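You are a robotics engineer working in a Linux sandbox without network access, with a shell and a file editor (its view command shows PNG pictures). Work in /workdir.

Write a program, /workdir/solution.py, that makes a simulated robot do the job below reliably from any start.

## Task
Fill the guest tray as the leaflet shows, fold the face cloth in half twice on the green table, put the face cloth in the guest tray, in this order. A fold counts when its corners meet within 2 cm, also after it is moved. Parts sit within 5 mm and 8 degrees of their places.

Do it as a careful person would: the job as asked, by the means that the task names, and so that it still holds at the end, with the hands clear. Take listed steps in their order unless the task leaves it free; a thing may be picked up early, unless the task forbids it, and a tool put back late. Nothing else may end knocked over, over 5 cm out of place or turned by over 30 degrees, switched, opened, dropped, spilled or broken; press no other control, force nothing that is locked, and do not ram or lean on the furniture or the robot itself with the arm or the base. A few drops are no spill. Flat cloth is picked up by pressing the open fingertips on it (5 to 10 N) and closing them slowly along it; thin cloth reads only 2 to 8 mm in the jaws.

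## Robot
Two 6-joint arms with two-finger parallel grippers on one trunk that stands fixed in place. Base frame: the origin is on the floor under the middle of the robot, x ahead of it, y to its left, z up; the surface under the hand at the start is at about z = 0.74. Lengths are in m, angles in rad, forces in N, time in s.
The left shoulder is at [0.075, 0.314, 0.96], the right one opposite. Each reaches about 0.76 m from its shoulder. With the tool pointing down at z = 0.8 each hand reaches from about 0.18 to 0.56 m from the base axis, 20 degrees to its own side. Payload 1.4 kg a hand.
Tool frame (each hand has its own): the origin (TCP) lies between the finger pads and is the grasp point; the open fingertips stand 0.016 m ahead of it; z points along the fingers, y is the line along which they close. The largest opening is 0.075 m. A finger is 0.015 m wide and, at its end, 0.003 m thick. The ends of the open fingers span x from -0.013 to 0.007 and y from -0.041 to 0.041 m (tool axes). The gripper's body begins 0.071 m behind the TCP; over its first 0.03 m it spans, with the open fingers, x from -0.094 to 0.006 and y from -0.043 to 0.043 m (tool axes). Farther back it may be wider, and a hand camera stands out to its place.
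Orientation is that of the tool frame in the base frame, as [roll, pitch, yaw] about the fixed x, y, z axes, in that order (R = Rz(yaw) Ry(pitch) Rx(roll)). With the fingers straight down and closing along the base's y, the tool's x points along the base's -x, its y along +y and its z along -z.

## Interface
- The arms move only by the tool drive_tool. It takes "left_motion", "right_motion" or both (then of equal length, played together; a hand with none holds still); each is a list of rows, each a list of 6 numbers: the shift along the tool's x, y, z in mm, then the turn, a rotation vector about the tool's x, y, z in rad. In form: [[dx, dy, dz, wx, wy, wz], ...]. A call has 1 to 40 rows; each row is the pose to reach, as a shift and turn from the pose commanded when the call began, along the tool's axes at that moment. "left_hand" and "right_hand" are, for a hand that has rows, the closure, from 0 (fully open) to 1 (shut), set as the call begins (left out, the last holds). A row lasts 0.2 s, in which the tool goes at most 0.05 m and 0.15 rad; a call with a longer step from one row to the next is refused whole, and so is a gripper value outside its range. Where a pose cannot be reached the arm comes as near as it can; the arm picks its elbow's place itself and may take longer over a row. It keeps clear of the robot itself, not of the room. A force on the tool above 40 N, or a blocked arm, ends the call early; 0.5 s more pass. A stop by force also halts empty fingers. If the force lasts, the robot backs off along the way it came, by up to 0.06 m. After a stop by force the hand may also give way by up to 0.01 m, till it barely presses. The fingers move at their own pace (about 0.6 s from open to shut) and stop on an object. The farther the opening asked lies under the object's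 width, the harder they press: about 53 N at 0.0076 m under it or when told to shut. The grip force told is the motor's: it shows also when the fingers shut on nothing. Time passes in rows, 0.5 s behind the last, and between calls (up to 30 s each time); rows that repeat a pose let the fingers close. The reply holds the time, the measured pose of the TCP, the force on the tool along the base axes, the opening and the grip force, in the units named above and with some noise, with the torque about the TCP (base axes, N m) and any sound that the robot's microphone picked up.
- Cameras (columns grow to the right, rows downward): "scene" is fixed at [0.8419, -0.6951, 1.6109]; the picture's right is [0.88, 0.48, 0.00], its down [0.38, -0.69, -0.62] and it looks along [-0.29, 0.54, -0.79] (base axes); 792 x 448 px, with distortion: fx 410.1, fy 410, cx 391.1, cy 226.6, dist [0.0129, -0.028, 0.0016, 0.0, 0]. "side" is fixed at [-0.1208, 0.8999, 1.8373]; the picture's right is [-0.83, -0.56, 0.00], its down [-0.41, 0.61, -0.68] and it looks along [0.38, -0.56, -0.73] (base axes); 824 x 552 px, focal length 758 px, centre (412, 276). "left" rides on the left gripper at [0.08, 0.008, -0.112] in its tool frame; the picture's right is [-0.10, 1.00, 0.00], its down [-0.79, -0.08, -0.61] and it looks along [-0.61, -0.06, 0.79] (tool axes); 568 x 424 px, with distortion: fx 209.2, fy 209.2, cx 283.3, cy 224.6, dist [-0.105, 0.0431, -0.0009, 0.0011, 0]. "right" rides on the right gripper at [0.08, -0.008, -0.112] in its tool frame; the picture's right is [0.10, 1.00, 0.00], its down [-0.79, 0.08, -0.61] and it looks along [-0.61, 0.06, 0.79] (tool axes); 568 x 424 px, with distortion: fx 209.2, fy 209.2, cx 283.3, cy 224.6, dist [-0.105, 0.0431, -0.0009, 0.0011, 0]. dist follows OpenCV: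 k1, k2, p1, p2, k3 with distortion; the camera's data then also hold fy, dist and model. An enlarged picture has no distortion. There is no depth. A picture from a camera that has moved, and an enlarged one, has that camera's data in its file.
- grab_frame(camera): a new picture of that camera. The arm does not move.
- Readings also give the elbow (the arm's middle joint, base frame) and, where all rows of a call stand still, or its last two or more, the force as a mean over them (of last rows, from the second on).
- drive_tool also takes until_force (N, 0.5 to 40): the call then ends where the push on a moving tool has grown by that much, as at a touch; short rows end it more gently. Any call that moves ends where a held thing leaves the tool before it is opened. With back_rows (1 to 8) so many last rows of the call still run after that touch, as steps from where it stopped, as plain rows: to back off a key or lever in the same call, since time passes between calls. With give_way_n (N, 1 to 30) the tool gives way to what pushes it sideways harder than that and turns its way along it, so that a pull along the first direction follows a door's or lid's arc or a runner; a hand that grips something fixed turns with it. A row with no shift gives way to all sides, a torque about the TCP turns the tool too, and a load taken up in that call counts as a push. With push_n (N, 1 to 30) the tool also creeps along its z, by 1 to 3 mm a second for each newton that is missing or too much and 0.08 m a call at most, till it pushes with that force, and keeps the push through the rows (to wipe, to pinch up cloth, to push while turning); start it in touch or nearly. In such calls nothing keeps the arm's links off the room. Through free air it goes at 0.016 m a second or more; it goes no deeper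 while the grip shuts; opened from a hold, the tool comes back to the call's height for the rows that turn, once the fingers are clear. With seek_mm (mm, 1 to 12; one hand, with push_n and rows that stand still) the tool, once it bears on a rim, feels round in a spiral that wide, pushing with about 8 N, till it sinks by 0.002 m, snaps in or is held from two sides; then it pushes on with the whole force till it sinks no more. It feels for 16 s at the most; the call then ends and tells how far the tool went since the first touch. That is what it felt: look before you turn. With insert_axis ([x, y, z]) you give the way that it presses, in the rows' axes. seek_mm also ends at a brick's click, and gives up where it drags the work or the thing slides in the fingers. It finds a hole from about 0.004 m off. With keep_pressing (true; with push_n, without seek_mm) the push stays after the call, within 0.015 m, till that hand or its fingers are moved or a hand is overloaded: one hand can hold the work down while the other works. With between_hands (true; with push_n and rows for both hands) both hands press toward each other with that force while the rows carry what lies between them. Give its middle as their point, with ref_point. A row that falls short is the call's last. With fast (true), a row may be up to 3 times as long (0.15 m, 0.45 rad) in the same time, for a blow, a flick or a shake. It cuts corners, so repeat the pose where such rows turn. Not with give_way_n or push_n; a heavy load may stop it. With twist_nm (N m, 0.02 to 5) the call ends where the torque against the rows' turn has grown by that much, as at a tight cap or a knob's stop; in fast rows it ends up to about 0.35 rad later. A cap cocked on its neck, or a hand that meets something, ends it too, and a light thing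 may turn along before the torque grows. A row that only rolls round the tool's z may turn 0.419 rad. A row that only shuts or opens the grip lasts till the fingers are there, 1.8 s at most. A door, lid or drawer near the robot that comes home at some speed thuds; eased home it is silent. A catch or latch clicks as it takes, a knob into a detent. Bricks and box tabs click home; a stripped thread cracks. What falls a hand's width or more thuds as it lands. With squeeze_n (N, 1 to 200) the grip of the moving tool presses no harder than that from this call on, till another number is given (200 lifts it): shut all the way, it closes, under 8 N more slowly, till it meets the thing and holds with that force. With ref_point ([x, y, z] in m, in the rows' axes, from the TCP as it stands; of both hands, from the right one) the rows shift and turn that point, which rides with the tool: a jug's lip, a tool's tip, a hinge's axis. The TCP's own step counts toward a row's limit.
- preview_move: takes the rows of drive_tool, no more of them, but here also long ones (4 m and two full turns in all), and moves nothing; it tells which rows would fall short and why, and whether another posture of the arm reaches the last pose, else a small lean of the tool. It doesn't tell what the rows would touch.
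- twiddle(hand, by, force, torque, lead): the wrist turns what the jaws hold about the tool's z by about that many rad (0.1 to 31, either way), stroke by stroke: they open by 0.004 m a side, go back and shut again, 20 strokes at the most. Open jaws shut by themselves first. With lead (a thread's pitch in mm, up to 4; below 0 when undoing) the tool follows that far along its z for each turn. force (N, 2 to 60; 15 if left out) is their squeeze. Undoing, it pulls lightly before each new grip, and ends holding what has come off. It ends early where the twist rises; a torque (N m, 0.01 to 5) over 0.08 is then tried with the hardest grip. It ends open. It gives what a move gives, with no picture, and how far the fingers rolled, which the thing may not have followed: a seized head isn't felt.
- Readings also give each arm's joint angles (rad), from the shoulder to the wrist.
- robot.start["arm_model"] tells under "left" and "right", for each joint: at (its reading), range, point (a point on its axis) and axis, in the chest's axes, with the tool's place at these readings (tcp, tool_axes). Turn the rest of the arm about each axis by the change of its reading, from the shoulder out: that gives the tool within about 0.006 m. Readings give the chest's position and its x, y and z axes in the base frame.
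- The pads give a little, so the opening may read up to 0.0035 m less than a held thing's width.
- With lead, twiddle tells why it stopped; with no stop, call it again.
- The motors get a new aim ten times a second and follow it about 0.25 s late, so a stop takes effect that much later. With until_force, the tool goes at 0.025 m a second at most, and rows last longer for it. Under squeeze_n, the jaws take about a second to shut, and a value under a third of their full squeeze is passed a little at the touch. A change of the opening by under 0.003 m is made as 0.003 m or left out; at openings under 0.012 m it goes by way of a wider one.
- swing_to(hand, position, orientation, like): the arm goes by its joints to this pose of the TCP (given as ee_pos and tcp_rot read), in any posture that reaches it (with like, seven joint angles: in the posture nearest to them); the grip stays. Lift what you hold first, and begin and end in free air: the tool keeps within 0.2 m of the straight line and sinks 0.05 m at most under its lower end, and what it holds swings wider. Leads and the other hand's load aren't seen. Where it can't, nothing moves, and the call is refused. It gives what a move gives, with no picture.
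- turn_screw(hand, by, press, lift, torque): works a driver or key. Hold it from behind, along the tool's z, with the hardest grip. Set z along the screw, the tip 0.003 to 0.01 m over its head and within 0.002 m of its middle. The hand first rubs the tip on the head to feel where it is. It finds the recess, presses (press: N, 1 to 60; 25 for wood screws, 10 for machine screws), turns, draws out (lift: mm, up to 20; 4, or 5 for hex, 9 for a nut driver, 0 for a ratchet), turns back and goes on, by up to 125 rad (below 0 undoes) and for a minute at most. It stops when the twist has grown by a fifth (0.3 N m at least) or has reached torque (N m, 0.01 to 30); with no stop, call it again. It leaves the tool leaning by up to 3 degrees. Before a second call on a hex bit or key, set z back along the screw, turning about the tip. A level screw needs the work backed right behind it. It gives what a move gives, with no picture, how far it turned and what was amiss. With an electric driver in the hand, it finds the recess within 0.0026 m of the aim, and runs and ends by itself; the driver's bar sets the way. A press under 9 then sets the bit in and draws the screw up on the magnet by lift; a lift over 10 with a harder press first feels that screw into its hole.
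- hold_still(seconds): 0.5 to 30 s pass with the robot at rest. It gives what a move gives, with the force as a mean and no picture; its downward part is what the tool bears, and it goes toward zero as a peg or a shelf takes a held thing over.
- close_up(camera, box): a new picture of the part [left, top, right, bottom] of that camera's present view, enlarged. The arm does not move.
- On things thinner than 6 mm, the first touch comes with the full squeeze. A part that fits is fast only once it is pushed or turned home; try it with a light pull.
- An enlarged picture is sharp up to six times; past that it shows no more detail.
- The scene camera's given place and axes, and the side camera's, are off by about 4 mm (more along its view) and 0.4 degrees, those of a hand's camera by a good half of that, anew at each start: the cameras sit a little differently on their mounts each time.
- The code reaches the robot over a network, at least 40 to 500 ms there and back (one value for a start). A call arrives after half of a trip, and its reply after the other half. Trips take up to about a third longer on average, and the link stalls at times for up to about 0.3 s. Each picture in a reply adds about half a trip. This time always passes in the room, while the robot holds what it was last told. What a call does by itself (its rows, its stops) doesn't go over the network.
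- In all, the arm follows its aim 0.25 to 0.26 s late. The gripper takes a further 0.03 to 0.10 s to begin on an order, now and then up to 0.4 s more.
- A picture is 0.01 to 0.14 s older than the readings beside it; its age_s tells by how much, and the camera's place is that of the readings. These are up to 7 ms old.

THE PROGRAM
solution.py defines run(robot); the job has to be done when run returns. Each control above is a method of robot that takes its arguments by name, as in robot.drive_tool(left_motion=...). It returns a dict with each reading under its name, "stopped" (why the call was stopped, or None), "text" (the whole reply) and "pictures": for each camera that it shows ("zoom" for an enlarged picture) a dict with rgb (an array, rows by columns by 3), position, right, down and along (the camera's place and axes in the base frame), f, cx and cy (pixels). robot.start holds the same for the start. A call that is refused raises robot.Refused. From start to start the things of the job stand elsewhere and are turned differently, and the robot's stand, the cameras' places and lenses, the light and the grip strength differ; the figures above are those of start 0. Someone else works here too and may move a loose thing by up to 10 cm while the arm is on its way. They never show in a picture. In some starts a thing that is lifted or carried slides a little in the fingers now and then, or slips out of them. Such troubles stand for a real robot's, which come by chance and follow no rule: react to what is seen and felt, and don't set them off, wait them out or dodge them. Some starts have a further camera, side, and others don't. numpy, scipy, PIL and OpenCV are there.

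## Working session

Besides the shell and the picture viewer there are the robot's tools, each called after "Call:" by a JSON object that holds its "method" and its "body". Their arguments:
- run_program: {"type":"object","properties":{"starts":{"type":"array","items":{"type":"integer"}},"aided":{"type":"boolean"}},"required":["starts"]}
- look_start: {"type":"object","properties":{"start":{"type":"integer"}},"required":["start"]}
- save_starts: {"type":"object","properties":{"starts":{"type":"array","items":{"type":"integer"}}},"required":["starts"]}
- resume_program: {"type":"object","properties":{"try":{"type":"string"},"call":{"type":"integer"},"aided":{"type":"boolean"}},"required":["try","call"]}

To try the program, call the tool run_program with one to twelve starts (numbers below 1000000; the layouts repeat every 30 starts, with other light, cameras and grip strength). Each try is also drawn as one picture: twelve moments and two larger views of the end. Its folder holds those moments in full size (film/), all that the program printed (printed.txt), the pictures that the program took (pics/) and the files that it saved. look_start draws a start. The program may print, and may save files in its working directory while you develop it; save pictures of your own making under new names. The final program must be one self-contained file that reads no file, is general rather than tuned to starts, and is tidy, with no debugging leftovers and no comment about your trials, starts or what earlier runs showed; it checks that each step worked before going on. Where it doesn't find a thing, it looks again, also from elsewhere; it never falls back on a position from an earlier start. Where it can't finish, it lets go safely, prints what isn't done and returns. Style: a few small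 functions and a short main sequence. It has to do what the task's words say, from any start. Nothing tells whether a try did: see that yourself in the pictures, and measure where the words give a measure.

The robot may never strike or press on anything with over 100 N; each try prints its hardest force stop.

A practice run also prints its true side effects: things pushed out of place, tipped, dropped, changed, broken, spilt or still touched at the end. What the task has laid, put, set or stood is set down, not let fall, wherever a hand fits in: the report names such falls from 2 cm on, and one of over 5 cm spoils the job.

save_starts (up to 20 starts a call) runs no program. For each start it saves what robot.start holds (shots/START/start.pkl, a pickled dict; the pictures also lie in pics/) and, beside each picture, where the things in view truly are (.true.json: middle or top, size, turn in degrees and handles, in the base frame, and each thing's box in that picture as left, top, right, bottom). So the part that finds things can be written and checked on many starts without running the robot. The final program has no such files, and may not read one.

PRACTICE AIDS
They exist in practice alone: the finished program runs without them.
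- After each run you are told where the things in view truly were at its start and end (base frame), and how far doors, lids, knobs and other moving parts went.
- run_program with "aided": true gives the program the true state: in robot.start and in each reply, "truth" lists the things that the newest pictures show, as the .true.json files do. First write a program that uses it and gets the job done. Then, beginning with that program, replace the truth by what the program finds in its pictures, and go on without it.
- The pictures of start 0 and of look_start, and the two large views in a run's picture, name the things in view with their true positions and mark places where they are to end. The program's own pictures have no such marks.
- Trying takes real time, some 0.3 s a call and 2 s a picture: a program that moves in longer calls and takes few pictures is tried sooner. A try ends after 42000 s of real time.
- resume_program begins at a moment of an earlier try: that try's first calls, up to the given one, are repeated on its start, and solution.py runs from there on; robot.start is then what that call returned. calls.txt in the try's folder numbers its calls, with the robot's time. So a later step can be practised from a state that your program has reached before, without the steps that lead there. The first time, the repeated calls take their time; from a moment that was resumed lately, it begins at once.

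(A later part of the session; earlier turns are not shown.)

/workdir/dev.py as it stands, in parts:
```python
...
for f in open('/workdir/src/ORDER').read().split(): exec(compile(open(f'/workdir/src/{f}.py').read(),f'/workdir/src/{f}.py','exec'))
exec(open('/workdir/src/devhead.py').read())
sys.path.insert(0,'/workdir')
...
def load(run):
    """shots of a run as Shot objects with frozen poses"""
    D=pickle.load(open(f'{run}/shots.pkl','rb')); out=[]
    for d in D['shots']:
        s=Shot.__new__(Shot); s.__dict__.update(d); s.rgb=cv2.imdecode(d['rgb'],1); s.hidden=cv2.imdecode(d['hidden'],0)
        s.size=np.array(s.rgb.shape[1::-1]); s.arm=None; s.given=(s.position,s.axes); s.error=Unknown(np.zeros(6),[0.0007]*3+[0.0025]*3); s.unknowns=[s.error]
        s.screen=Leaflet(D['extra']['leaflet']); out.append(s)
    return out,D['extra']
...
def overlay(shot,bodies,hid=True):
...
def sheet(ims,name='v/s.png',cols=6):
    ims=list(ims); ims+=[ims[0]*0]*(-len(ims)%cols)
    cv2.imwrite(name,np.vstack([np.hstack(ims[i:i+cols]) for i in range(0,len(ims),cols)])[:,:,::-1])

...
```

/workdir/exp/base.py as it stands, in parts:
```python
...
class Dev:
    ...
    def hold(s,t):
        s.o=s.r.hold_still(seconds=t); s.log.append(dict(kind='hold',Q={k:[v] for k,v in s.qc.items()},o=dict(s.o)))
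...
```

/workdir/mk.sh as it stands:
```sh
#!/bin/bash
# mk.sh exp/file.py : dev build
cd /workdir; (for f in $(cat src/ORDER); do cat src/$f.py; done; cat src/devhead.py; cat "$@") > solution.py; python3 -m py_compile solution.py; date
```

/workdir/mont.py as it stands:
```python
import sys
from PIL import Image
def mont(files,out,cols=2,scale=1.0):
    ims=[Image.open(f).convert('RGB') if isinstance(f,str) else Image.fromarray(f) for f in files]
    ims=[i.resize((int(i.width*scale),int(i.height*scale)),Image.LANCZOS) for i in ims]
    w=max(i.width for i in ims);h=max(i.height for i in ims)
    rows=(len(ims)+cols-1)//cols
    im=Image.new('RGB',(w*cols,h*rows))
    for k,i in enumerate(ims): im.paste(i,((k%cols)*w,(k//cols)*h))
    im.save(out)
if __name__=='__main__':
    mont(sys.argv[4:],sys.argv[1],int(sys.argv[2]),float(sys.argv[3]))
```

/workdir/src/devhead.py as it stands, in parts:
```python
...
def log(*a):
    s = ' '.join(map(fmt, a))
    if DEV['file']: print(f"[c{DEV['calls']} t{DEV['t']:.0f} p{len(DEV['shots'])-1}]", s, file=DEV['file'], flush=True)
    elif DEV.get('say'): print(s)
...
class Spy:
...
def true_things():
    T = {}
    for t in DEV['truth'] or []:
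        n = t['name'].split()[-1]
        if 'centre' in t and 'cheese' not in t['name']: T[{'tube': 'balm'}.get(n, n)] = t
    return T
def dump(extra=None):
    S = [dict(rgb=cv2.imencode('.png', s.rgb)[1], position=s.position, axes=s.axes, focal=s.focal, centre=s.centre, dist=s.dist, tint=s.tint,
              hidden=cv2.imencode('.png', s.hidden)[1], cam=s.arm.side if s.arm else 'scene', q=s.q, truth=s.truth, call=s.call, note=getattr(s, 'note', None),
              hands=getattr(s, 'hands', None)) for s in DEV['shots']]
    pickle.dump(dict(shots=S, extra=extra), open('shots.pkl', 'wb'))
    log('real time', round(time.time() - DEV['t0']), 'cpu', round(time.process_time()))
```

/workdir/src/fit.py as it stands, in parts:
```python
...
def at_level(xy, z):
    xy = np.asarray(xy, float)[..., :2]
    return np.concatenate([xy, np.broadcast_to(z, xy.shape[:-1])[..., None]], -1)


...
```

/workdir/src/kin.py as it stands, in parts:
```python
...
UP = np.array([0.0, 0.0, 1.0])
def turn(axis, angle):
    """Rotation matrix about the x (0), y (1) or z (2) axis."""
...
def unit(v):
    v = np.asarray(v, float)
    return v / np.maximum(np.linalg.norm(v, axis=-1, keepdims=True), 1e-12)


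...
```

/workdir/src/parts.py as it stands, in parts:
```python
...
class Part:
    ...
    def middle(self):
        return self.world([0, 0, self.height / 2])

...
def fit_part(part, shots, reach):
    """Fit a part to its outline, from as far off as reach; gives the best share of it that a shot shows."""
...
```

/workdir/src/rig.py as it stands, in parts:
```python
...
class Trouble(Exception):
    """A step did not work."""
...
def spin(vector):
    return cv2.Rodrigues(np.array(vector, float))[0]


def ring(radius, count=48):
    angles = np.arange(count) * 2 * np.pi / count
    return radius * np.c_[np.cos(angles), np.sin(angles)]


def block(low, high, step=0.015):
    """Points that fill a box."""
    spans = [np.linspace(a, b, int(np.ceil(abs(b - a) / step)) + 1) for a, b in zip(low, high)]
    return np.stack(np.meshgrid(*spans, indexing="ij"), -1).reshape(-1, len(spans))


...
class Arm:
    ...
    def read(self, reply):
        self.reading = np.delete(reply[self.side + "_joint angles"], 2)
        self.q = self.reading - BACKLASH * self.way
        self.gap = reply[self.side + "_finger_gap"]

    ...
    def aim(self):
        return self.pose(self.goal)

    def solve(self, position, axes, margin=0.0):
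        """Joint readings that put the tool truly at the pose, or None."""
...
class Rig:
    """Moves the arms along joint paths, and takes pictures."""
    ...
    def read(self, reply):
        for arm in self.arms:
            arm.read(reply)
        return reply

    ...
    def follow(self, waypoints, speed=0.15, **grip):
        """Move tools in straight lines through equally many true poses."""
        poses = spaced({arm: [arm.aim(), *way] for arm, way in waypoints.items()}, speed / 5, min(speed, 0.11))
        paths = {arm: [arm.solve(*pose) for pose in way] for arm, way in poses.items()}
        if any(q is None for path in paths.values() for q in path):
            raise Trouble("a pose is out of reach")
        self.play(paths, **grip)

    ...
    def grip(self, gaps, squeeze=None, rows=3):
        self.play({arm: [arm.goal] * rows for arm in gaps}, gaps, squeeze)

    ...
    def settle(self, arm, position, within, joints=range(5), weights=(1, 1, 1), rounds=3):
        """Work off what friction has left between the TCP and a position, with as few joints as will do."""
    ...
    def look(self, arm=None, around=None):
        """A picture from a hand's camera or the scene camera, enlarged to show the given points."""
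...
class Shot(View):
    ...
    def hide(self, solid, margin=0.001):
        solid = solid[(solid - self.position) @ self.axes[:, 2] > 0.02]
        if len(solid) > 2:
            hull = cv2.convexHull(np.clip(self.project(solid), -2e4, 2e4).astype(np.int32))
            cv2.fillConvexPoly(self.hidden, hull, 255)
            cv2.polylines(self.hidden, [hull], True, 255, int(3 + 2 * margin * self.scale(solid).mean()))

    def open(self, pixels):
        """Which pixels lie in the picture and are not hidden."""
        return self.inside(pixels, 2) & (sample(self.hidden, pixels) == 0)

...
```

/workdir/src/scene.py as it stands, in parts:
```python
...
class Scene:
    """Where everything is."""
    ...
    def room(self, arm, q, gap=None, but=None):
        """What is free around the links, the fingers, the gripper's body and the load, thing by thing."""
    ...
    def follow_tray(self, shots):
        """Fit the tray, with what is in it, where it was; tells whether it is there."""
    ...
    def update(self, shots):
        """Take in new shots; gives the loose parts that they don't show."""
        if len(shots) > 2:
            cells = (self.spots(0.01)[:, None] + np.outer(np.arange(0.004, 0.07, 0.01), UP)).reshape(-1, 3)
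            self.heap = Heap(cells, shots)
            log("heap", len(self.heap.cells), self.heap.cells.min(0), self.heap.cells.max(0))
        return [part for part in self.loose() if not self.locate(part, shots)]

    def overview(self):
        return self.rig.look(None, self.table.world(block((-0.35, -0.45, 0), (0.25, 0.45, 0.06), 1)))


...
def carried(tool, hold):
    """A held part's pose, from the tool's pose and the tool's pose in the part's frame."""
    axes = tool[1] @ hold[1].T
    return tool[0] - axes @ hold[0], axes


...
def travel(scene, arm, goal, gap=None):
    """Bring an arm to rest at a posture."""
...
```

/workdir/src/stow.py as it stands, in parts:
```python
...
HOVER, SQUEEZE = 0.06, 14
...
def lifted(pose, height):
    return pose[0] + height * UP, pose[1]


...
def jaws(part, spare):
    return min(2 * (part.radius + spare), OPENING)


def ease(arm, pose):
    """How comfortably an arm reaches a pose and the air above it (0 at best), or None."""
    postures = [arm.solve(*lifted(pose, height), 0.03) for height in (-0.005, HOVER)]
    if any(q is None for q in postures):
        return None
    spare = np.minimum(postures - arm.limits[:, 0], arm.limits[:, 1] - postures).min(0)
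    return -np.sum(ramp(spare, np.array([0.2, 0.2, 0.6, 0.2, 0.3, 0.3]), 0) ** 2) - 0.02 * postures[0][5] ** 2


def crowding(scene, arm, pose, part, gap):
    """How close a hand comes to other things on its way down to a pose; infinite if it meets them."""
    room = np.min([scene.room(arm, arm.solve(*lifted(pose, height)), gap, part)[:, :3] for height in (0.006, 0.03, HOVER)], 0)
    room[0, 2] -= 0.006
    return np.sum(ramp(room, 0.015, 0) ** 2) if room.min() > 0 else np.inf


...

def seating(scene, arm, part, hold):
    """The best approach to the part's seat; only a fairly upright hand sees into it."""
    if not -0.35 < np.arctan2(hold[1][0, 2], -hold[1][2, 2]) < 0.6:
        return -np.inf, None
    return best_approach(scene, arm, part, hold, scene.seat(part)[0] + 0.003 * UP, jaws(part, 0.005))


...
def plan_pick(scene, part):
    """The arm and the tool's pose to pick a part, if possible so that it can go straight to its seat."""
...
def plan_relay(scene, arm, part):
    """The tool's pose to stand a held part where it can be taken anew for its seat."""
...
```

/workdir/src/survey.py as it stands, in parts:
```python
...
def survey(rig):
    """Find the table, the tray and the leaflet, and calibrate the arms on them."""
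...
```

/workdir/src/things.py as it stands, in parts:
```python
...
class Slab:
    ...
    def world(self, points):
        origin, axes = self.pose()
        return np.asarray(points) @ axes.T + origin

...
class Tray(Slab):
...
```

```bash
cd /workdir && python3 - <<'E'
p='/workdir/src/stow.py'; s=open(p).read()
s=s.replace("scene.seat(part)[0] + 0.003 * UP, jaws(part, 0.005))","release_point(scene, part), jaws(part, 0.005))")
s=s.replace('''def seating(scene''','''def release_point(scene, part):
    """The lowest that a part's foot goes into its seat with the fingertips still over the rim."""
    seat, depth = scene.seat(part)
    return seat + max(depth + 0.009 - part.grip, 0) * UP


def seating(scene''')
s+='''

def hold_of(part, tool):
    """The tool's pose in the frame of a part that its jaws have centred."""
    origin, axes = part.pose()
    pinched, axis = (part.world(part.grip * UP) - tool[0]) @ tool[1] * [1, 0, 1], unit(axes[:, 2] @ tool[1] * [1, 0, 1])
    frame = np.array([np.cross([0, 1, 0], axis), [0, 1, 0], axis])
    return frame @ (part.grip * axis - pinched), frame


def holding(arm):
    """Whether the jaws still stand at the width of their load."""
    if arm.load and not -0.006 < arm.gap - 2 * arm.load.radius < 0.004:
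        arm.load = None
    return arm.load is not None


def close_look(scene, arm, *points):
    return scene.rig.look(arm, np.concatenate([point + block([-0.04] * 3, [0.04] * 3, 1) for point in points]))


def pick(scene, arm, part, pose):
    """Look at a part from just above it, grip it and lift it."""
    rig, gap, planned = scene.rig, jaws(part, 0.009), part.pose()[0]
    travel(scene, arm, arm.solve(*lifted(pose, HOVER)), gap)
    if part in scene.update([rig.look(arm)]) or np.linalg.norm(part.pose()[0] - planned) > 0.025:
        raise Trouble(f"the {part.name} is not where it was")
    part.put(*part.pose(), (0.01, 0.01, 0.002, 0.003, 0.003, 1e-4))
    share = fit_part(part, [close_look(scene, arm, part.middle())], 0.004)
    pose = pose[0] + part.pose()[0] - planned, pose[1]
    log("close", part.name, share, (part.pose()[0] - planned) * 1000)
    if ease(arm, pose, 0) is None or crowding(scene, arm, lifted(pose, 0.003), part, gap, 0.002) == np.inf:
        raise Trouble(f"there is no room at the {part.name}")
    rig.follow({arm: [lifted(pose, 0.6 * HOVER), lifted(pose, 0.006), lifted(pose, 0.002), pose, pose]}, 0.07)
    rig.settle(arm, pose[0], 0.0025, rounds=2)
    rig.grip({arm: 0.0}, SQUEEZE, 6)
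    arm.load, arm.hold = part, hold_of(part, arm.pose())
    log("gripped", arm.gap, arm.hold[0])
    if holding(arm):
        rig.follow({arm: [lifted(pose, 0.01), lifted(pose, HOVER)]}, 0.08)
    if not holding(arm):
        raise Trouble(f"the {part.name} is not in the fingers")


def inspect_load(arm, shot, doubt):
    """Measure how a part sits in the fingers."""
    part = arm.load
    part.put(*carried(arm.pose(), arm.hold), np.array([1, 1, 1, 15, 15, 0.01]) * doubt)
    share = fit_part(part, [shot], 0.004)
    log("load", part.name, share, part.place.value * 1000, "true", dev_true(part))
    if share > 0.4:
        arm.hold = hold_of(part, arm.pose())
    else:
        part.put(*carried(arm.pose(), arm.hold))


def upright_at(arm, foot, tool=None):
    """The tool's pose that has the load upright with its foot at a point."""
    position, axes = tool or arm.pose()
    origin, frame = arm.load.pose()
    righting = spin(np.cross(frame[:, 2], UP))
    return foot + righting @ (position - origin), righting @ axes


def let_go(scene, arm, spare):
    part, arm.load = arm.load, None
    scene.rig.grip({arm: jaws(part, spare)})
    scene.rig.follow({arm: [lifted(arm.aim(), 0.01), lifted(arm.aim(), HOVER)]}, 0.07)


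def stand(scene, arm, pose):
    """Stand the load on the table."""
    rig, part, foot = scene.rig, arm.load, carried(pose, arm.hold)[0]
    travel(scene, arm, arm.solve(*lifted(pose, HOVER)))
    inspect_load(arm, close_look(scene, arm, arm.pose()[0]), 0.002)
    pose = upright_at(arm, foot)
    rig.follow({arm: [lifted(pose, height) for height in (0.03, 0.008, 0.004, 0.001, -0.002, -0.003)]}, 0.07)
    log("stood", (arm.pose()[0] - pose[0]) * 1000)
    part.put(foot, np.eye(3))
    let_go(scene, arm, 0.011)


def sight_seat(scene, arm, doubt):
    """Measure the load and its seat in one picture; the tool's pose that has the foot level with the seat's rim."""
    part = arm.load
    shot = close_look(scene, arm, arm.pose()[0], *(scene.seat(part)[0] + at_level(ring(0.035, 6), 0.0)))
    inspect_load(arm, shot, doubt)
    shot.hide(part.world(part.corners))
    before = shot.pose()
    if not scene.follow_tray([shot]):
        raise Trouble("the tray is not where it was")
    if part.name == "soap":
        log("dish", fit_part(scene.parts[0], [shot], 0.002), scene.parts[0].place.value * 1000)
    seat, depth = scene.seat(part)
    after = shot.pose()
    return upright_at(arm, before[0] + before[1] @ after[1].T @ (seat + depth * UP - after[0]))


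def insert(scene, arm, pose):
    """Lower the load into its seat; where it catches on the rim, rub it round till it sinks."""
    rig, part = scene.rig, arm.load
    travel(scene, arm, arm.solve(*lifted(pose, HOVER)))
    rim = sight_seat(scene, arm, 0.002)
    sink = scene.seat(part)[0][2] + scene.seat(part)[1] - release_point(scene, part)[2] + 0.002
    for _ in range(4):
        rig.follow({arm: [lifted(rim, height) for height in (0.02, 0.01, 0.006, 0.005, 0.005, 0.005)]}, 0.06)
        rim = sight_seat(scene, arm, 0.001)
        log("height", (arm.pose()[0] - rim[0]) * 1000)
        foot = rim[0] - rim[1] @ arm.pose()[1].T @ (arm.pose()[0] - part.pose()[0])
        rig.settle(arm, arm.pose()[0] + 0.88 * (foot - part.pose()[0]), 0.0006, (3, 4), (1, 1, 0))
        above, height = arm.aim(), arm.aim()[0][2] - rim[0][2]
        log("true offset", dev_offset(scene, part))
        rig.follow({arm: [lifted(above, -height - sink)] * 2}, 0.015)
        log("sunk", (rim[0] - arm.pose()[0]) * 1000, "true offset", dev_offset(scene, part))
        if rim[0][2] - arm.pose()[0][2] < 0.004:
            turns = np.linspace(0, 1, 30)
            circles = at_level(np.resize(ring(0.004, 10), (30, 2)) * (0.3 + 0.7 * turns[:, None]), -height - sink)
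            rig.follow({arm: [(above[0] + offset, above[1]) for offset in [*circles, circles[0] * UP]]})
            log("rubbed", (rim[0] - arm.pose()[0]) * 1000, "true offset", dev_offset(scene, part))
        if rim[0][2] - arm.pose()[0][2] > 0.004:
            part.put(scene.seat(part)[0], np.eye(3))
            let_go(scene, arm, 0.005)
            return
    raise Trouble(f"the {part.name} does not go into its place")


def is_seated(scene, arm, part):
    """Look whether a part sits level in its seat."""
    shot = close_look(scene, arm, *(part.middle() + at_level(ring(0.03, 6), 0.0)))
    scene.follow_tray([shot])
    part.put(scene.seat(part)[0], np.eye(3), (0.002, 0.002, 0.001, 0.02, 0.02, 1e-4))
    share = fit_part(part, [shot], 0.003)
    log("seated", part.name, share, part.place.value * 1000, "true offset", dev_offset(scene, part))
    return share > 0.4 and np.linalg.norm(part.place.value[:3]) < 0.004 and np.linalg.norm(part.place.value[3:]) < 0.1


def make_way(scene, worker):
    for arm in scene.rig.arms:
        if arm is not worker:
            travel(scene, arm, arm.parked)


def stow(scene, part):
    rig = scene.rig
    for _ in range(4):
        arm, pose = plan_pick(scene, part)
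        make_way(scene, arm)
        pick(scene, arm, part, pose)
        pose = seating(scene, arm, part, arm.hold)[1]
        if pose is None:
            stand(scene, arm, plan_relay(scene, arm, part))
        else:
            insert(scene, arm, pose)
            is_seated(scene, arm, part)
            part.stowed = True
            return
'''
s=s.replace("def ease(arm, pose):","def ease(arm, pose, margin=0.03):").replace("lifted(pose, height), 0.03) for","lifted(pose, height), margin) for")
s=s.replace("def crowding(scene, arm, pose, part, gap):","def crowding(scene, arm, pose, part, gap, leeway=0.0):").replace("if room.min() > 0 else","if room.min() > -leeway else")
open(p,'w').write(s)
p='/workdir/src/devhead.py'; s=open(p).read()
s+='''
def dev_pose(t):
    return np.array(t['centre']), t['tilt']
def dev_true(part):
    t = true_things().get(part.name)
    return t and [((np.array(t['centre']) - part.world([0, 0, max(t['size'][2], part.height) / 2 if part.name == 'candle' else part.height / 2])) * 1000).round(1), t['tilt']]
def dev_offset(scene, part):
    T = true_things(); t, y = T.get(part.name), T.get('tray')
    if not t or not y: return None
    seat = np.array(y['centre']) + turn(2, scene.tray.place.value[2]) @ [*Tray.pockets[part.name if part.name != 'soap' else 'dish'][:2], 0]
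    return [((np.array(t['centre']) - seat)[:2] * 1000).round(1), 'foot', round((t['foot_top_z'][0] - .74) * 1000), 'tilt', t['tilt']]
'''
open(p,'w').write(s)
E
cat > exp/e5.py <<'E'
def run(robot):
    rig=Rig(Spy(robot))
    try:
        table,tray,leaflet,shots=survey(rig)
        scene=Scene(rig,table,tray,leaflet)
        for s in shots: s.screen=leaflet
        print('missing',[p.name for p in scene.update([scene.overview(),shots[2],shots[4],shots[9],shots[11],shots[17]])])
        for part in scene.parts: stow(scene,part)
        make_way(scene,None)
    except Exception:
        log(traceback.format_exc()); print(traceback.format_exc()[-200:])
    finally:
        dump(dict(table=table.place.value,tray=tray.place.value,leaflet=leaflet.place.value))
E
./mk.sh exp/e5.py
```

```text
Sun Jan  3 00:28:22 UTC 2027
```

Call:
{"method": "run_program", "body": {"starts": [0,3,11], "aided": true}}

```text
start 0: the program ran to its end; ended at 368 s after 201 calls; force stops 0; side effects: none; picture: runs/010_start0/film.png
truly, at the start (base frame, m): guest tray middle [0.494, -0.181, 0.753], turned 104.0 degrees; round soap dish middle [0.315, 0.438, 0.751], turned 122.0 degrees; round honey soap middle [0.547, 0.342, 0.754], turned -68.0 degrees; hand salve pot middle [0.645, 0.225, 0.761], turned -125.0 degrees; votive candle middle [0.38, 0.326, 0.765], turned -129.0 degrees; lip balm tube middle [0.373, 0.241, 0.773], turned -109.0 degrees; face cloth middle [0.483, 0.064, 0.763], its own corners [[0.505, 0.058, 0.743], [0.509, -0.043, 0.747], [0.458, 0.081, 0.798], [0.541, 0.178, 0.743]], 24% lying open; green table top [0.61, 0.05, 0.74], turned -90.0 degrees; guest tray top [0.545, -0.169, 0.746], turned 104.0 degrees
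truly, at the end (base frame, m): guest tray middle [0.494, -0.181, 0.753], turned 104.0 degrees; round soap dish middle [0.301, -0.001, 0.751], turned 45.0 degrees; round honey soap middle [0.301, -0.002, 0.76], turned -68.0 degrees; hand salve pot middle [0.371, -0.192, 0.767], turned -145.0 degrees; votive candle middle [0.397, -0.128, 0.771], turned 158.0 degrees; lip balm tube middle [0.32, 0.079, 0.773], turned -142.0 degrees; face cloth middle [0.483, 0.064, 0.763], its own corners [[0.505, 0.058, 0.743], [0.509, -0.043, 0.747], [0.458, 0.081, 0.798], [0.541, 0.178, 0.743]], 24% lying open; green table top [0.61, 0.05, 0.74], turned -90.0 degrees; guest tray top [0.545, -0.169, 0.746], turned 104.0 degrees
missing []

start 3: the program ran to its end; ended at 517 s after 266 calls; force stops 0; side effects: none; picture: runs/010_start3/film.png
truly, at the start (base frame, m): guest tray middle [0.475, -0.27, 0.753], turned 176.0 degrees; round soap dish middle [0.513, 0.249, 0.751], turned -104.0 degrees; round honey soap middle [0.409, 0.286, 0.754], turned -87.0 degrees; hand salve pot middle [0.323, 0.177, 0.761], turned -53.0 degrees; votive candle middle [0.33, 0.036, 0.765], turned 67.0 degrees; lip balm tube middle [0.404, 0.182, 0.773], turned -85.0 degrees; face cloth middle [0.453, 0.048, 0.758], its own corners [[0.495, 0.029, 0.743], [0.515, -0.065, 0.747], [0.402, 0.035, 0.743], [0.483, 0.17, 0.743]], 31% lying open; green table top [0.61, -0.05, 0.74], turned -90.0 degrees; guest tray top [0.478, -0.218, 0.746], turned 176.0 degrees
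truly, at the end (base frame, m): guest tray middle [0.475, -0.27, 0.753], turned 176.0 degrees; round soap dish middle [0.299, -0.04, 0.751], turned -158.0 degrees; round honey soap middle [0.3, -0.04, 0.76], turned -141.0 degrees; hand salve pot middle [0.298, 0.122, 0.761], turned 127.0 degrees; votive candle middle [0.299, 0.041, 0.765], turned 173.0 degrees; lip balm tube middle [0.302, -0.121, 0.773], turned 138.0 degrees; face cloth middle [0.453, 0.048, 0.758], its own corners [[0.495, 0.029, 0.743], [0.515, -0.065, 0.747], [0.402, 0.035, 0.743], [0.483, 0.17, 0.743]], 31% lying open; green table top [0.61, -0.05, 0.74], turned -90.0 degrees; guest tray top [0.478, -0.218, 0.746], turned 176.0 degrees
missing []

start 11: the program ran to its end; ended at 326 s after 175 calls; force stops 0; side effects: none; picture: runs/010_start11/film.png
truly, at the start (base frame, m): guest tray middle [0.379, -0.123, 0.753], turned -67.0 degrees; round soap dish middle [0.275, 0.483, 0.751], turned 76.0 degrees; round honey soap middle [0.233, 0.185, 0.754], turned -177.0 degrees; hand salve pot middle [0.502, 0.446, 0.761], turned -45.0 degrees; votive candle middle [0.226, 0.304, 0.765], turned 52.0 degrees; lip balm tube middle [0.41, 0.451, 0.773], turned -99.0 degrees; face cloth middle [0.394, 0.211, 0.757], its own corners [[0.438, 0.189, 0.743], [0.455, 0.091, 0.749], [0.338, 0.241, 0.743], [0.457, 0.335, 0.743]], 36% lying open; green table top [0.51, 0.1, 0.74], turned -90.0 degrees; guest tray top [0.331, -0.143, 0.746], turned -67.0 degrees; guest tray leaflet middle [0.701, 0.149, 0.873], turned -87.0 degrees
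truly, at the end (base frame, m): guest tray middle [0.379, -0.123, 0.753], turned -67.0 degrees; round soap dish middle [0.449, -0.029, 0.757], turned 100.0 degrees; round honey soap middle [0.45, -0.027, 0.766], turned -65.0 degrees; hand salve pot middle [0.501, -0.094, 0.767], turned -90.0 degrees; votive candle middle [0.277, 0.012, 0.765], turned -47.0 degrees; lip balm tube middle [0.446, -0.105, 0.779], turned 161.0 degrees; face cloth middle [0.394, 0.211, 0.757], its own corners [[0.438, 0.189, 0.743], [0.455, 0.091, 0.749], [0.338, 0.241, 0.743], [0.457, 0.335, 0.743]], 36% lying open; green table top [0.51, 0.1, 0.74], turned -90.0 degrees; guest tray top [0.331, -0.143, 0.746], turned -67.0 degrees
missing []
```

```bash
cd /workdir && grep -v "locate\|  >>" runs/010_start0/log.txt | cut -c1-230 | head -90
```

```text
[c5 t4 p1] tray shares [0.9886, 0.5314]
[c61 t79 p19] coarse 0.7252
[c61 t79 p19] coarse 0.6523
[c61 t79 p19] calibration 0.7832
[c61 t79 p19] calibration 0.8163
[c62 t79 p20] heap 1022 [0.4086, -0.0413, 0.744] [0.5486, 0.1887, 0.804]
[c62 t79 p20] pick dish left -1.2534 -1.2489
[c65 t96 p22] close dish 0.8613 [0.0391, 0.5366, 0.2019]
[c66 t98 p22] miss [0.7562, 0.218, 0.0602]
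[c67 t102 p22] gripped 0.0555 [-0.0039, 0.0, 0.0245]
[c68 t103 p22] relay -0.4015 [0.2961, 0.0018, 0.7645]
[c70 t110 p23] load dish 0.83 [-0.0464, 0.0875, -0.1934, -3.703, 4.1118, 0.0] true [[0.4, -0.1, -0.9], 1]
[c71 t113 p23] stood [-3.5792, -1.2354, 0.249]
[c73 t116 p23] pick dish left -1.2521 -1.2489
[c76 t119 p25] close dish 0.9926 [-4.5385, -2.2364, 1.25]
[c77 t122 p25] miss [0.2865, 0.4052, -0.7465]
[c78 t126 p25] gripped 0.0552 [-0.0034, 0.0, 0.0241]
[c79 t127 p25] relay -20.159 [0.2965, 0.0014, 0.7641]
[c81 t134 p26] load dish 0.802 [-0.3923, 0.4917, -1.1394, 4.5981, -4.3978, 0.0] true [[2.5, 1.0, -0.5], 1]
[c82 t136 p26] stood [-1.6454, 0.093, -0.2432]
[c84 t140 p26] pick dish left -1.2521 -1.2489
[c87 t143 p28] close dish 0.9854 [-1.659, -0.8669, 1.108]
[c88 t146 p28] miss [-1.2353, -0.3918, -1.305]
[c89 t149 p28] gripped 0.0552 [-0.0019, 0.0, 0.0272]
[c90 t151 p28] relay -20.1383 [0.2974, 0.0003, 0.7672]
[c92 t157 p29] load dish 0.7963 [-0.4793, 0.586, -1.1185, -0.3578, 3.5369, -0.0] true [[2.6, 0.9, -0.2], 0]
[c93 t160 p29] stood [0.8333, -1.1787, 0.5546]
[c95 t163 p29] pick dish left -1.2521 -1.2489
[c98 t166 p31] close dish 0.971 [1.0426, -0.6288, 1.0068]
[c99 t169 p31] miss [1.8015, 0.7574, -1.202]
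[c100 t173 p31] gripped 0.0552 [-0.003, 0.0, 0.026]
[c101 t175 p31] relay -20.1388 [0.2967, 0.0011, 0.766]
[c103 t180 p32] load dish 0.7767 [-0.3694, 0.4574, -0.9417, 5.1833, -1.7076, 0.0] true [[2.0, 0.7, -0.8], 1]
[c104 t183 p32] stood [-1.6068, -0.7069, 0.2804]
[c106 t187 p32] pick soap left -0.5116 -1.48
[c109 t193 p34] close soap 0.9823 [0.4277, -1.4002, 0.4107]
[c110 t196 p34] miss [-1.3878, -0.5399, -2.5946]
[c111 t197 p34] nudge [0.0, 0.0, 10.3, -7.5, -3.1, 0.0] [0.0, 1.0, 19.0, -14.0, 0.0, 2.0] [1.0, 1.0, 1.0, 1.0, 1.0, 1.0] [2.1, 7.7, -3.0, -3.0, -3.0, 2.3]
[c111 t197 p34] miss [1.4336, -0.4122, 2.3769]
[c112 t198 p34] nudge [0.0, 0.0, -10.3, 7.6, -2.6, 0.0] [2.0, 11.0, -25.4, 20.0, -2.0, 4.0] [1.0, 1.0, -1.0, -1.0, 1.0, 1.0] [2.1, 6.7, -2.0, -2.0, 0.1, 0.3]
[c113 t202 p34] gripped 0.0412 [-0.0011, 0.0, 0.0273]
[c116 t207 p35] load soap 0.9861 [-0.8391, 1.0223, -0.5627, 5.3799, -10.3317, -0.0] true [[1.7, 0.5, -0.1], 1]
[c116 t207 p35] tray 0.9 [0.4937, -0.1814, 1.8115]
[c116 t207 p35] dish 0.9231 [1.8025, 3.5027, 0.3474, -1.3007, -1.3003, 0.0]
[c118 t210 p36] load soap 0.8056 [-0.0766, 0.1002, 0.0192, 8.8868, -8.2909, -0.0] true [[1.9, 1.0, 0.6], 0]
[c118 t210 p36] tray 0.7586 [0.4922, -0.1827, 1.8078]
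[c118 t210 p36] dish 0.8969 [0.7078, 2.8181, 0.0843, -1.4282, -1.5488, -0.0]
[c118 t210 p36] height [-0.5674, 0.8397, 6.5483]
[c118 t210 p36] miss [0.4019, -0.6121, -0.0]
[c119 t211 p36] nudge [0.0, 0.0, 0.0, -3.0, 0.0, 0.0] [-1.0, 11.0, 0.0, -8.0, -4.0, -2.0] [1.0, 1.0, 1.0, 1.0, 1.0, 1.0] [3.0, 13.6, -17.4, -3.0, -0.3, 3.6]
[c119 t211 p36] miss [0.432, -0.4071, -0.0]
[c119 t211 p36] true offset [[-111.9, 261.8], foot, 25, tilt, 1]
[c120 t213 p36] sunk [-0.7974, 1.5513, 11.7218] true offset [[-109.9, 259.8], foot, 10, tilt, 1]
[c123 t216 p37] tray 0.9444 [0.4926, -0.1846, 1.8016]
[c123 t216 p37] seated soap 0.7411 [2.9712, -1.5384, 1.0311, -2.3849, -16.7707, -0.0] true offset [[-109.4, 260.3], foot, 6, tilt, 0]
[c123 t216 p37] pick pot left -1.4799 -1.2039
[c126 t222 p39] close pot 0.7874 [-0.0705, 2.6722, 1.1648]
[c127 t225 p39] miss [-0.1571, -2.4452, -2.1449]
[c128 t226 p39] nudge [0.0, 0.0, 10.0, -13.8, -14.7, 0.0] [0.0, 1.0, 14.0, -21.0, -12.0, 0.0] [1.0, 1.0, 1.0, 1.0, 1.0, 1.0] [-2.5, 6.1, -3.0, 0.6, -3.0, -1.9]
[c128 t226 p39] miss [-0.3238, -0.4283, 1.2444]
[c129 t230 p39] gripped 0.0394 [-0.007, 0.0, 0.0304]
[c132 t237 p40] load pot 0.6667 [0.5031, -0.2968, -0.2903, 10.7278, -14.3051, 0.0] true [[0.2, 0.5, -1.0], 1]
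[c132 t237 p40] tray 0.7303 [0.4934, -0.1807, 1.8134]
[c134 t239 p41] load pot 0.3205 [-0.2903, 0.2328, 0.2971, 12.4805, 0.6485, -0.0] true [[1.4, 0.4, -0.3], 1]
[c134 t239 p41] tray 0.5989 [0.4928, -0.1813, 1.8121]
[c134 t239 p41] height [-3.5613, 1.758, 0.6573]
[c134 t239 p41] miss [3.5899, -1.3866, -0.0]
[c135 t241 p41] nudge [0.0, 0.0, 0.0, -13.3, 15.0, 0.0] [0.0, 0.0, 0.0, -3.0, 12.0, 0.0] [1.0, 1.0, 1.0, 1.0, -1.0, 1.0] [4.2, -2.2, -10.5, -0.1, -2.0, 3.4]
[c135 t241 p41] miss [1.5575, -1.8084, -0.0]
[c136 t242 p41] nudge [0.0, 0.0, 0.0, -10.2, 3.1, 0.0] [0.0, 0.0, 1.0, -16.0, 3.0, -5.0] [1.0, 1.0, 1.0, 1.0, 1.0, 1.0] [4.2, -2.2, -10.5, 10.2, 1.0, 3.4]
[c136 t242 p41] miss [-0.6161, 0.7433, -0.0]
[c137 t243 p41] nudge [0.0, 0.0, 0.0, 4.1, 0.0, 0.0] [0.0, 0.0, 0.0, 1.0, -2.0, 0.0] [1.0, 1.0, 1.0, -1.0, 1.0, 1.0] [4.2, -2.2, -11.5, -2.0, 1.1, -1.6]
[c137 t243 p41] true offset [[0.2, 1.2], foot, 19, tilt, 0]
[c138 t245 p41] sunk [-1.0808, 0.8558, 10.4357] true offset [[1.2, -0.8], foot, 8, tilt, 0]
[c141 t249 p42] tray 0.6421 [0.4934, -0.1817, 1.8147]
[c141 t249 p42] seated pot 0.3984 [1.9495, -0.9168, -0.3262, 0.098, 2.8001, 0.0] true offset [[2.2, -0.5], foot, 6, tilt, 0]
[c141 t249 p42] pick candle left -0.5466 -1.424
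[c144 t254 p44] close candle 0.7769 [-0.1681, 1.5399, -2.0537]
[c145 t257 p44] miss [2.0694, -0.8346, 0.1505]
[c146 t260 p44] gripped 0.0335 [-0.0065, 0.0, 0.0362]
[c149 t267 p45] load candle 0.9014 [-0.1221, -0.5294, -2.9729, -28.2217, -8.0617, 0.0] true [[-1.1, 0.9, 1.4], 1]
[c149 t267 p45] tray 0.8844 [0.4949, -0.1802, 1.8184]
[c151 t269 p46] load candle 0.9565 [0.0331, -0.5543, -0.554, 1.4892, 1.6466, 0.0] true [[-0.4, 2.2, 2.3], 2]
[c151 t269 p46] tray 0.8137 [0.4947, -0.181, 1.815]
[c151 t269 p46] height [-4.1603, -2.7873, 3.0358]
[c151 t269 p46] miss [3.563, 2.2161, -0.0]
[c152 t271 p46] nudge [0.0, 0.0, 0.0, 0.0, 25.1, 0.0] [0.0, 2.0, 0.0, -2.0, 26.0, 0.0] [1.0, 1.0, 1.0, 1.0, 1.0, 1.0] [-12.0, -2.5, 3.2, 3.3, -2.6, -4.5]
[c152 t271 p46] miss [0.0239, -0.2561, -0.0]
[c152 t271 p46] true offset [[0.5, 1.0], foot, 23, tilt, 3]
[c153 t273 p46] sunk [0.2745, 0.6617, 11.7876] true offset [[0.5, 1.0], foot, 9, tilt, 2]
```

```bash
cd /workdir && grep -h "true offset\|load\|>>" runs/010_start11/log.txt runs/010_start3/log.txt | cut -c1-200 | head -70; grep -h locate runs/010_start*/log.txt | awk '$6<1.15{print}' | cut -c1-100 | head -30
```

```text
[c70 t111 p23] load dish 0.5052 [-0.1244, -0.2589, -0.485, 6.3088, 5.5063, 0.0] true [[-4.3, 0.4, 0.0], 0]
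[c72 t114 p24] load dish 0.4742 [0.0132, -0.0481, -0.1334, -2.6484, 5.0004, 0.0] true [[-4.2, -0.1, -0.6], 1]
[c75 t118 p24] true offset [[-0.2, 0.1], foot, 16, tilt, 0]
[c76 t120 p24] sunk [-0.0388, 0.1333, 8.7136] true offset [[-0.2, 0.1], foot, 8, tilt, 0]
[c79 t123 p25] seated dish 0.7188 [-0.0805, -0.1899, 0.2709, 13.3753, -8.8102, -0.0001] true offset [[0.3, -0.2], foot, 6, tilt, 0]
[c87 t145 p28] load soap 0.7971 [0.3058, 0.2107, -0.4588, -2.9095, -1.4588, 0.0] true [[-5.7, 0.5, -0.8], 0]
[c89 t147 p29] load soap 0.8028 [0.2471, 0.0705, -0.7258, -6.7062, -2.2633, -0.0] true [[-4.3, 0.7, 0.4], 1]
[c90 t149 p29] true offset [[-0.2, 3.1], foot, 30, tilt, 1]
[c91 t151 p29] sunk [-0.3107, 0.9831, 11.7916] true offset [[0.8, 2.1], foot, 16, tilt, 1]
[c94 t154 p30] seated soap 0.8899 [0.799, -0.561, 0.8786, 7.2, -11.3893, 0.0] true offset [[2.1, 1.9], foot, 12, tilt, 0]
[c102 t174 p33] load pot 0.7308 [-0.1325, 0.1331, -0.5215, -11.6832, 3.7519, 0.0] true [[-5.4, 0.2, -1.8], 1]
[c104 t176 p34] load pot 0.4868 [-0.1103, -0.0381, 0.0852, 2.6605, 1.6634, 0.0] true [[-4.2, 0.5, -2.0], 1]
[c107 t181 p34] true offset [[-1.2, -0.2], foot, 15, tilt, 1]
[c108 t182 p34] sunk [-0.0626, 0.8513, 7.4958] true offset [[-1.2, -1.2], foot, 9, tilt, 1]
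[c111 t186 p35] seated pot 0.4488 [0.0828, -0.9183, 0.1658, -5.0507, -8.0951, -0.0] true offset [[-0.0, -0.9], foot, 6, tilt, 0]
[c119 t206 p38] load candle 0.8226 [-0.2483, 0.2715, -0.4357, -4.1967, -7.4331, -0.0] true [[-5.1, 0.5, 2.1], 0]
[c130 t229 p41] load candle 0.806 [0.6168, -1.0539, -1.1375, -14.4257, -7.4836, -0.0] true [[-5.6, 1.4, 1.5], 1]
[c142 t252 p44] load candle 0.8676 [0.0967, -0.4002, -1.2689, -12.0575, -5.8176, 0.0] true [[-5.3, 2.0, 2.0], 1]
[c153 t275 p47] load candle 0.8308 [0.7698, -1.1243, -1.1931, -3.454, -17.5011, 0.0] true [[-5.4, 1.5, 2.5], 0]
[c164 t302 p50] load balm 0.82 [-0.4635, 0.3945, -0.1363, -9.1632, 9.7458, 0.0] true [[-4.8, 1.2, -1.6], 1]
[c166 t304 p51] load balm 0.74 [-0.2955, -0.0284, 0.0619, -3.7617, 8.0422, 0.0] true [[-3.7, 1.1, -2.2], 1]
[c169 t308 p51] true offset [[0.1, -0.6], foot, 17, tilt, 1]
[c170 t310 p51] sunk [0.0816, 0.2757, 0.0463] true offset [[0.1, -0.6], foot, 17, tilt, 1]
[c171 t317 p51] rubbed [-1.01, -0.0166, 10.2217] true offset [[1.1, -0.6], foot, 6, tilt, 0]
[c174 t320 p52] seated balm 0.6139 [0.6373, 0.1562, 0.4739, 0.5165, 2.2637, -0.0] true offset [[1.2, -0.9], foot, 6, tilt, 0]
[c71 t110 p23] load dish 0.8144 [1.0287, 0.0384, -0.148, -5.2545, 5.3691, 0.0] true [[-3.7, -5.0, -0.3], 1]
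[c82 t132 p26] load dish 0.8058 [-0.0563, 1.4836, -1.405, 5.6755, -2.4535, 0.0] true [[-1.1, -4.1, -1.1], 1]
[c93 t153 p29] load dish 0.835 [0.4883, 0.8293, -2.1032, 1.6239, 6.4424, 0.0] true [[-1.7, -3.9, -0.7], 1]
[c105 t176 p32] load dish 0.8438 [0.5674, 0.7799, -0.4632, 0.8441, 4.3511, -0.0] true [[-1.8, -2.8, -1.7], 1]
[c117 t199 p35] load soap 0.84 [0.753, 0.6603, -1.1133, 0.2073, 3.2731, 0.0] true [[-2.1, -4.6, 0.9], 1]
[c119 t202 p36] load soap 0.8158 [0.7173, 0.6953, 0.2529, 0.9346, -0.3309, 0.0] true [[-3.4, -4.8, 0.3], 0]
[c120 t203 p36] true offset [[-229.0, 334.4], foot, 27, tilt, 1]
[c121 t205 p36] sunk [0.2529, 0.5818, 10.4978] true offset [[-229.0, 333.4], foot, 11, tilt, 1]
[c124 t208 p37] seated soap 0.7257 [-0.5662, -0.9371, 0.9022, -3.9, -1.6722, -0.0001] true offset [[-229.1, 333.3], foot, 6, tilt, 0]
[c132 t229 p40] load pot 0.8052 [1.0655, -0.3065, 0.0597, -5.2031, -8.385, 0.0] true [[-0.5, -2.1, 0.3], 1]
[c144 t255 p43] load pot 0.7436 [0.508, 0.7381, -0.5583, -12.5765, 9.341, 0.0] true [[-0.7, -4.4, -1.2], 1]
[c155 t279 p46] load pot 0.8846 [-0.1095, -1.2318, 0.3884, -8.4041, -5.1659, 0.0] true [[-0.4, -3.0, 0.4], 1]
[c167 t306 p49] load pot 0.7286 [-0.341, 1.4076, -0.9764, -4.3722, 6.3796, -0.0] true [[-0.4, -4.7, -1.0], 1]
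[c178 t335 p52] load candle 0.9178 [-0.6291, -1.3991, -1.0982, -11.5458, 10.607, -0.0] true [[0.4, -2.1, 2.5], 1]
[c191 t362 p55] load candle 0.6892 [0.7846, 0.6405, 0.2958, -12.8126, -20.4158, -0.0] true [[-2.3, -3.5, 1.8], 1]
[c202 t386 p58] load candle 0.9571 [-0.5526, -1.3414, -0.3917, -2.8531, 13.2605, -0.0] true [[1.7, -2.5, 3.0], 0]
[c215 t412 p61] load candle 0.6528 [0.5192, 0.9617, -0.2385, -15.8794, -15.5889, -0.0] true [[-2.3, -3.0, 0.7], 1]
[c227 t439 p64] load balm 0.9388 [-0.1842, -1.53, 0.2327, 4.5139, 4.1115, 0.0] true [[-1.1, -2.7, -0.4], 1]
[c238 t460 p67] load balm 0.9787 [0.0176, -1.1733, -0.2478, 6.5454, 4.3389, 0.0] true [[-1.7, -2.6, -1.1], 1]
[c251 t483 p70] load balm 0.913 [-0.0013, -1.0851, 1.6001, 10.3106, -1.4458, -0.0] true [[0.2, -3.5, 0.8], 0]
[c262 t506 p73] load balm 0.84 [0.5792, 0.8773, -1.5184, -8.2588, 17.9996, 0.0] true [[-1.3, -3.2, -2.0], 1]
[c64 t96 p21] locate soap 0.0 [0.5457, 0.3415, 0.7402]
[c64 t96 p21] locate balm 0.9146 [0.3708, 0.2408, 0.7398]
[c75 t119 p24] locate soap 0.0 [0.5457, 0.3415, 0.7402]
[c75 t119 p24] locate pot 0.0 [0.6459, 0.223, 0.7394]
[c75 t119 p24] locate candle 0.0 [0.3762, 0.3268, 0.7391]
[c75 t119 p24] locate balm 0.0 [0.3708, 0.2408, 0.7398]
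[c86 t143 p27] locate soap 0.0 [0.5457, 0.3415, 0.7402]
[c86 t143 p27] locate pot 0.0 [0.6459, 0.223, 0.7394]
[c86 t143 p27] locate candle 0.0 [0.3762, 0.3268, 0.7391]
[c86 t143 p27] locate balm 0.0 [0.3708, 0.2408, 0.7398]
[c97 t166 p30] locate soap 0.0 [0.5457, 0.3415, 0.7402]
[c97 t166 p30] locate pot 0.0 [0.6459, 0.223, 0.7394]
[c97 t166 p30] locate candle 0.0 [0.3762, 0.3268, 0.7391]
[c97 t166 p30] locate balm 0.1863 [0.3708, 0.2408, 0.7398]
[c108 t193 p33] locate pot 1.1328 [0.6446, 0.2204, 0.7398]
[c125 t222 p38] locate dish 0.6814 [0.2976, -0.0017, 0.7398]
[c125 t222 p38] locate candle 0.0 [0.3785, 0.3248, 0.7389]
[c125 t222 p38] locate balm 0.4602 [0.3706, 0.2391, 0.74]
[c143 t254 p43] locate dish 0.6816 [0.2976, -0.0017, 0.7398]
[c158 t281 p48] locate dish 0.7688 [0.2976, -0.0017, 0.7398]
[c169 t303 p51] locate dish 0.8482 [0.2976, -0.0017, 0.7398]
[c180 t324 p54] locate dish 0.6443 [0.2976, -0.0017, 0.7398]
[c191 t347 p57] locate dish 1.016 [0.2981, -0.0015, 0.7404]
[c64 t98 p21] locate soap 0.0 [0.2382, 0.1851, 0.7401]
[c64 t98 p21] locate pot 0.7456 [0.5084, 0.4456, 0.7401]
[c64 t98 p21] locate candle 0.0 [0.2315, 0.3052, 0.7393]
[c64 t98 p21] locate balm 0.0 [0.4165, 0.4511, 0.7401]
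[c81 t131 p26] locate pot 0.0 [0.5084, 0.4456, 0.7401]
[c81 t131 p26] locate candle 1.0058 [0.2313, 0.3043, 0.7397]
[c81 t131 p26] locate balm 0.4125 [0.4165, 0.4511, 0.7401]
```

```bash
cd /workdir && cat > /tmp/a.py <<'E'
exec(open('dev.py').read())
ims=[]
for s,ks in ((0,(23,36,40,41,42,46)),(11,(23,24,25,29,30,39))):
    shots,ex=load(f'runs/010_start{s}')
    for k in ks: ims.append(cv2.resize(overlay(shots[k],[]),(473,353),interpolation=cv2.INTER_AREA))
sheet(ims,cols=4)
E
python3 /tmp/a.py
```

```text
(no output)
```

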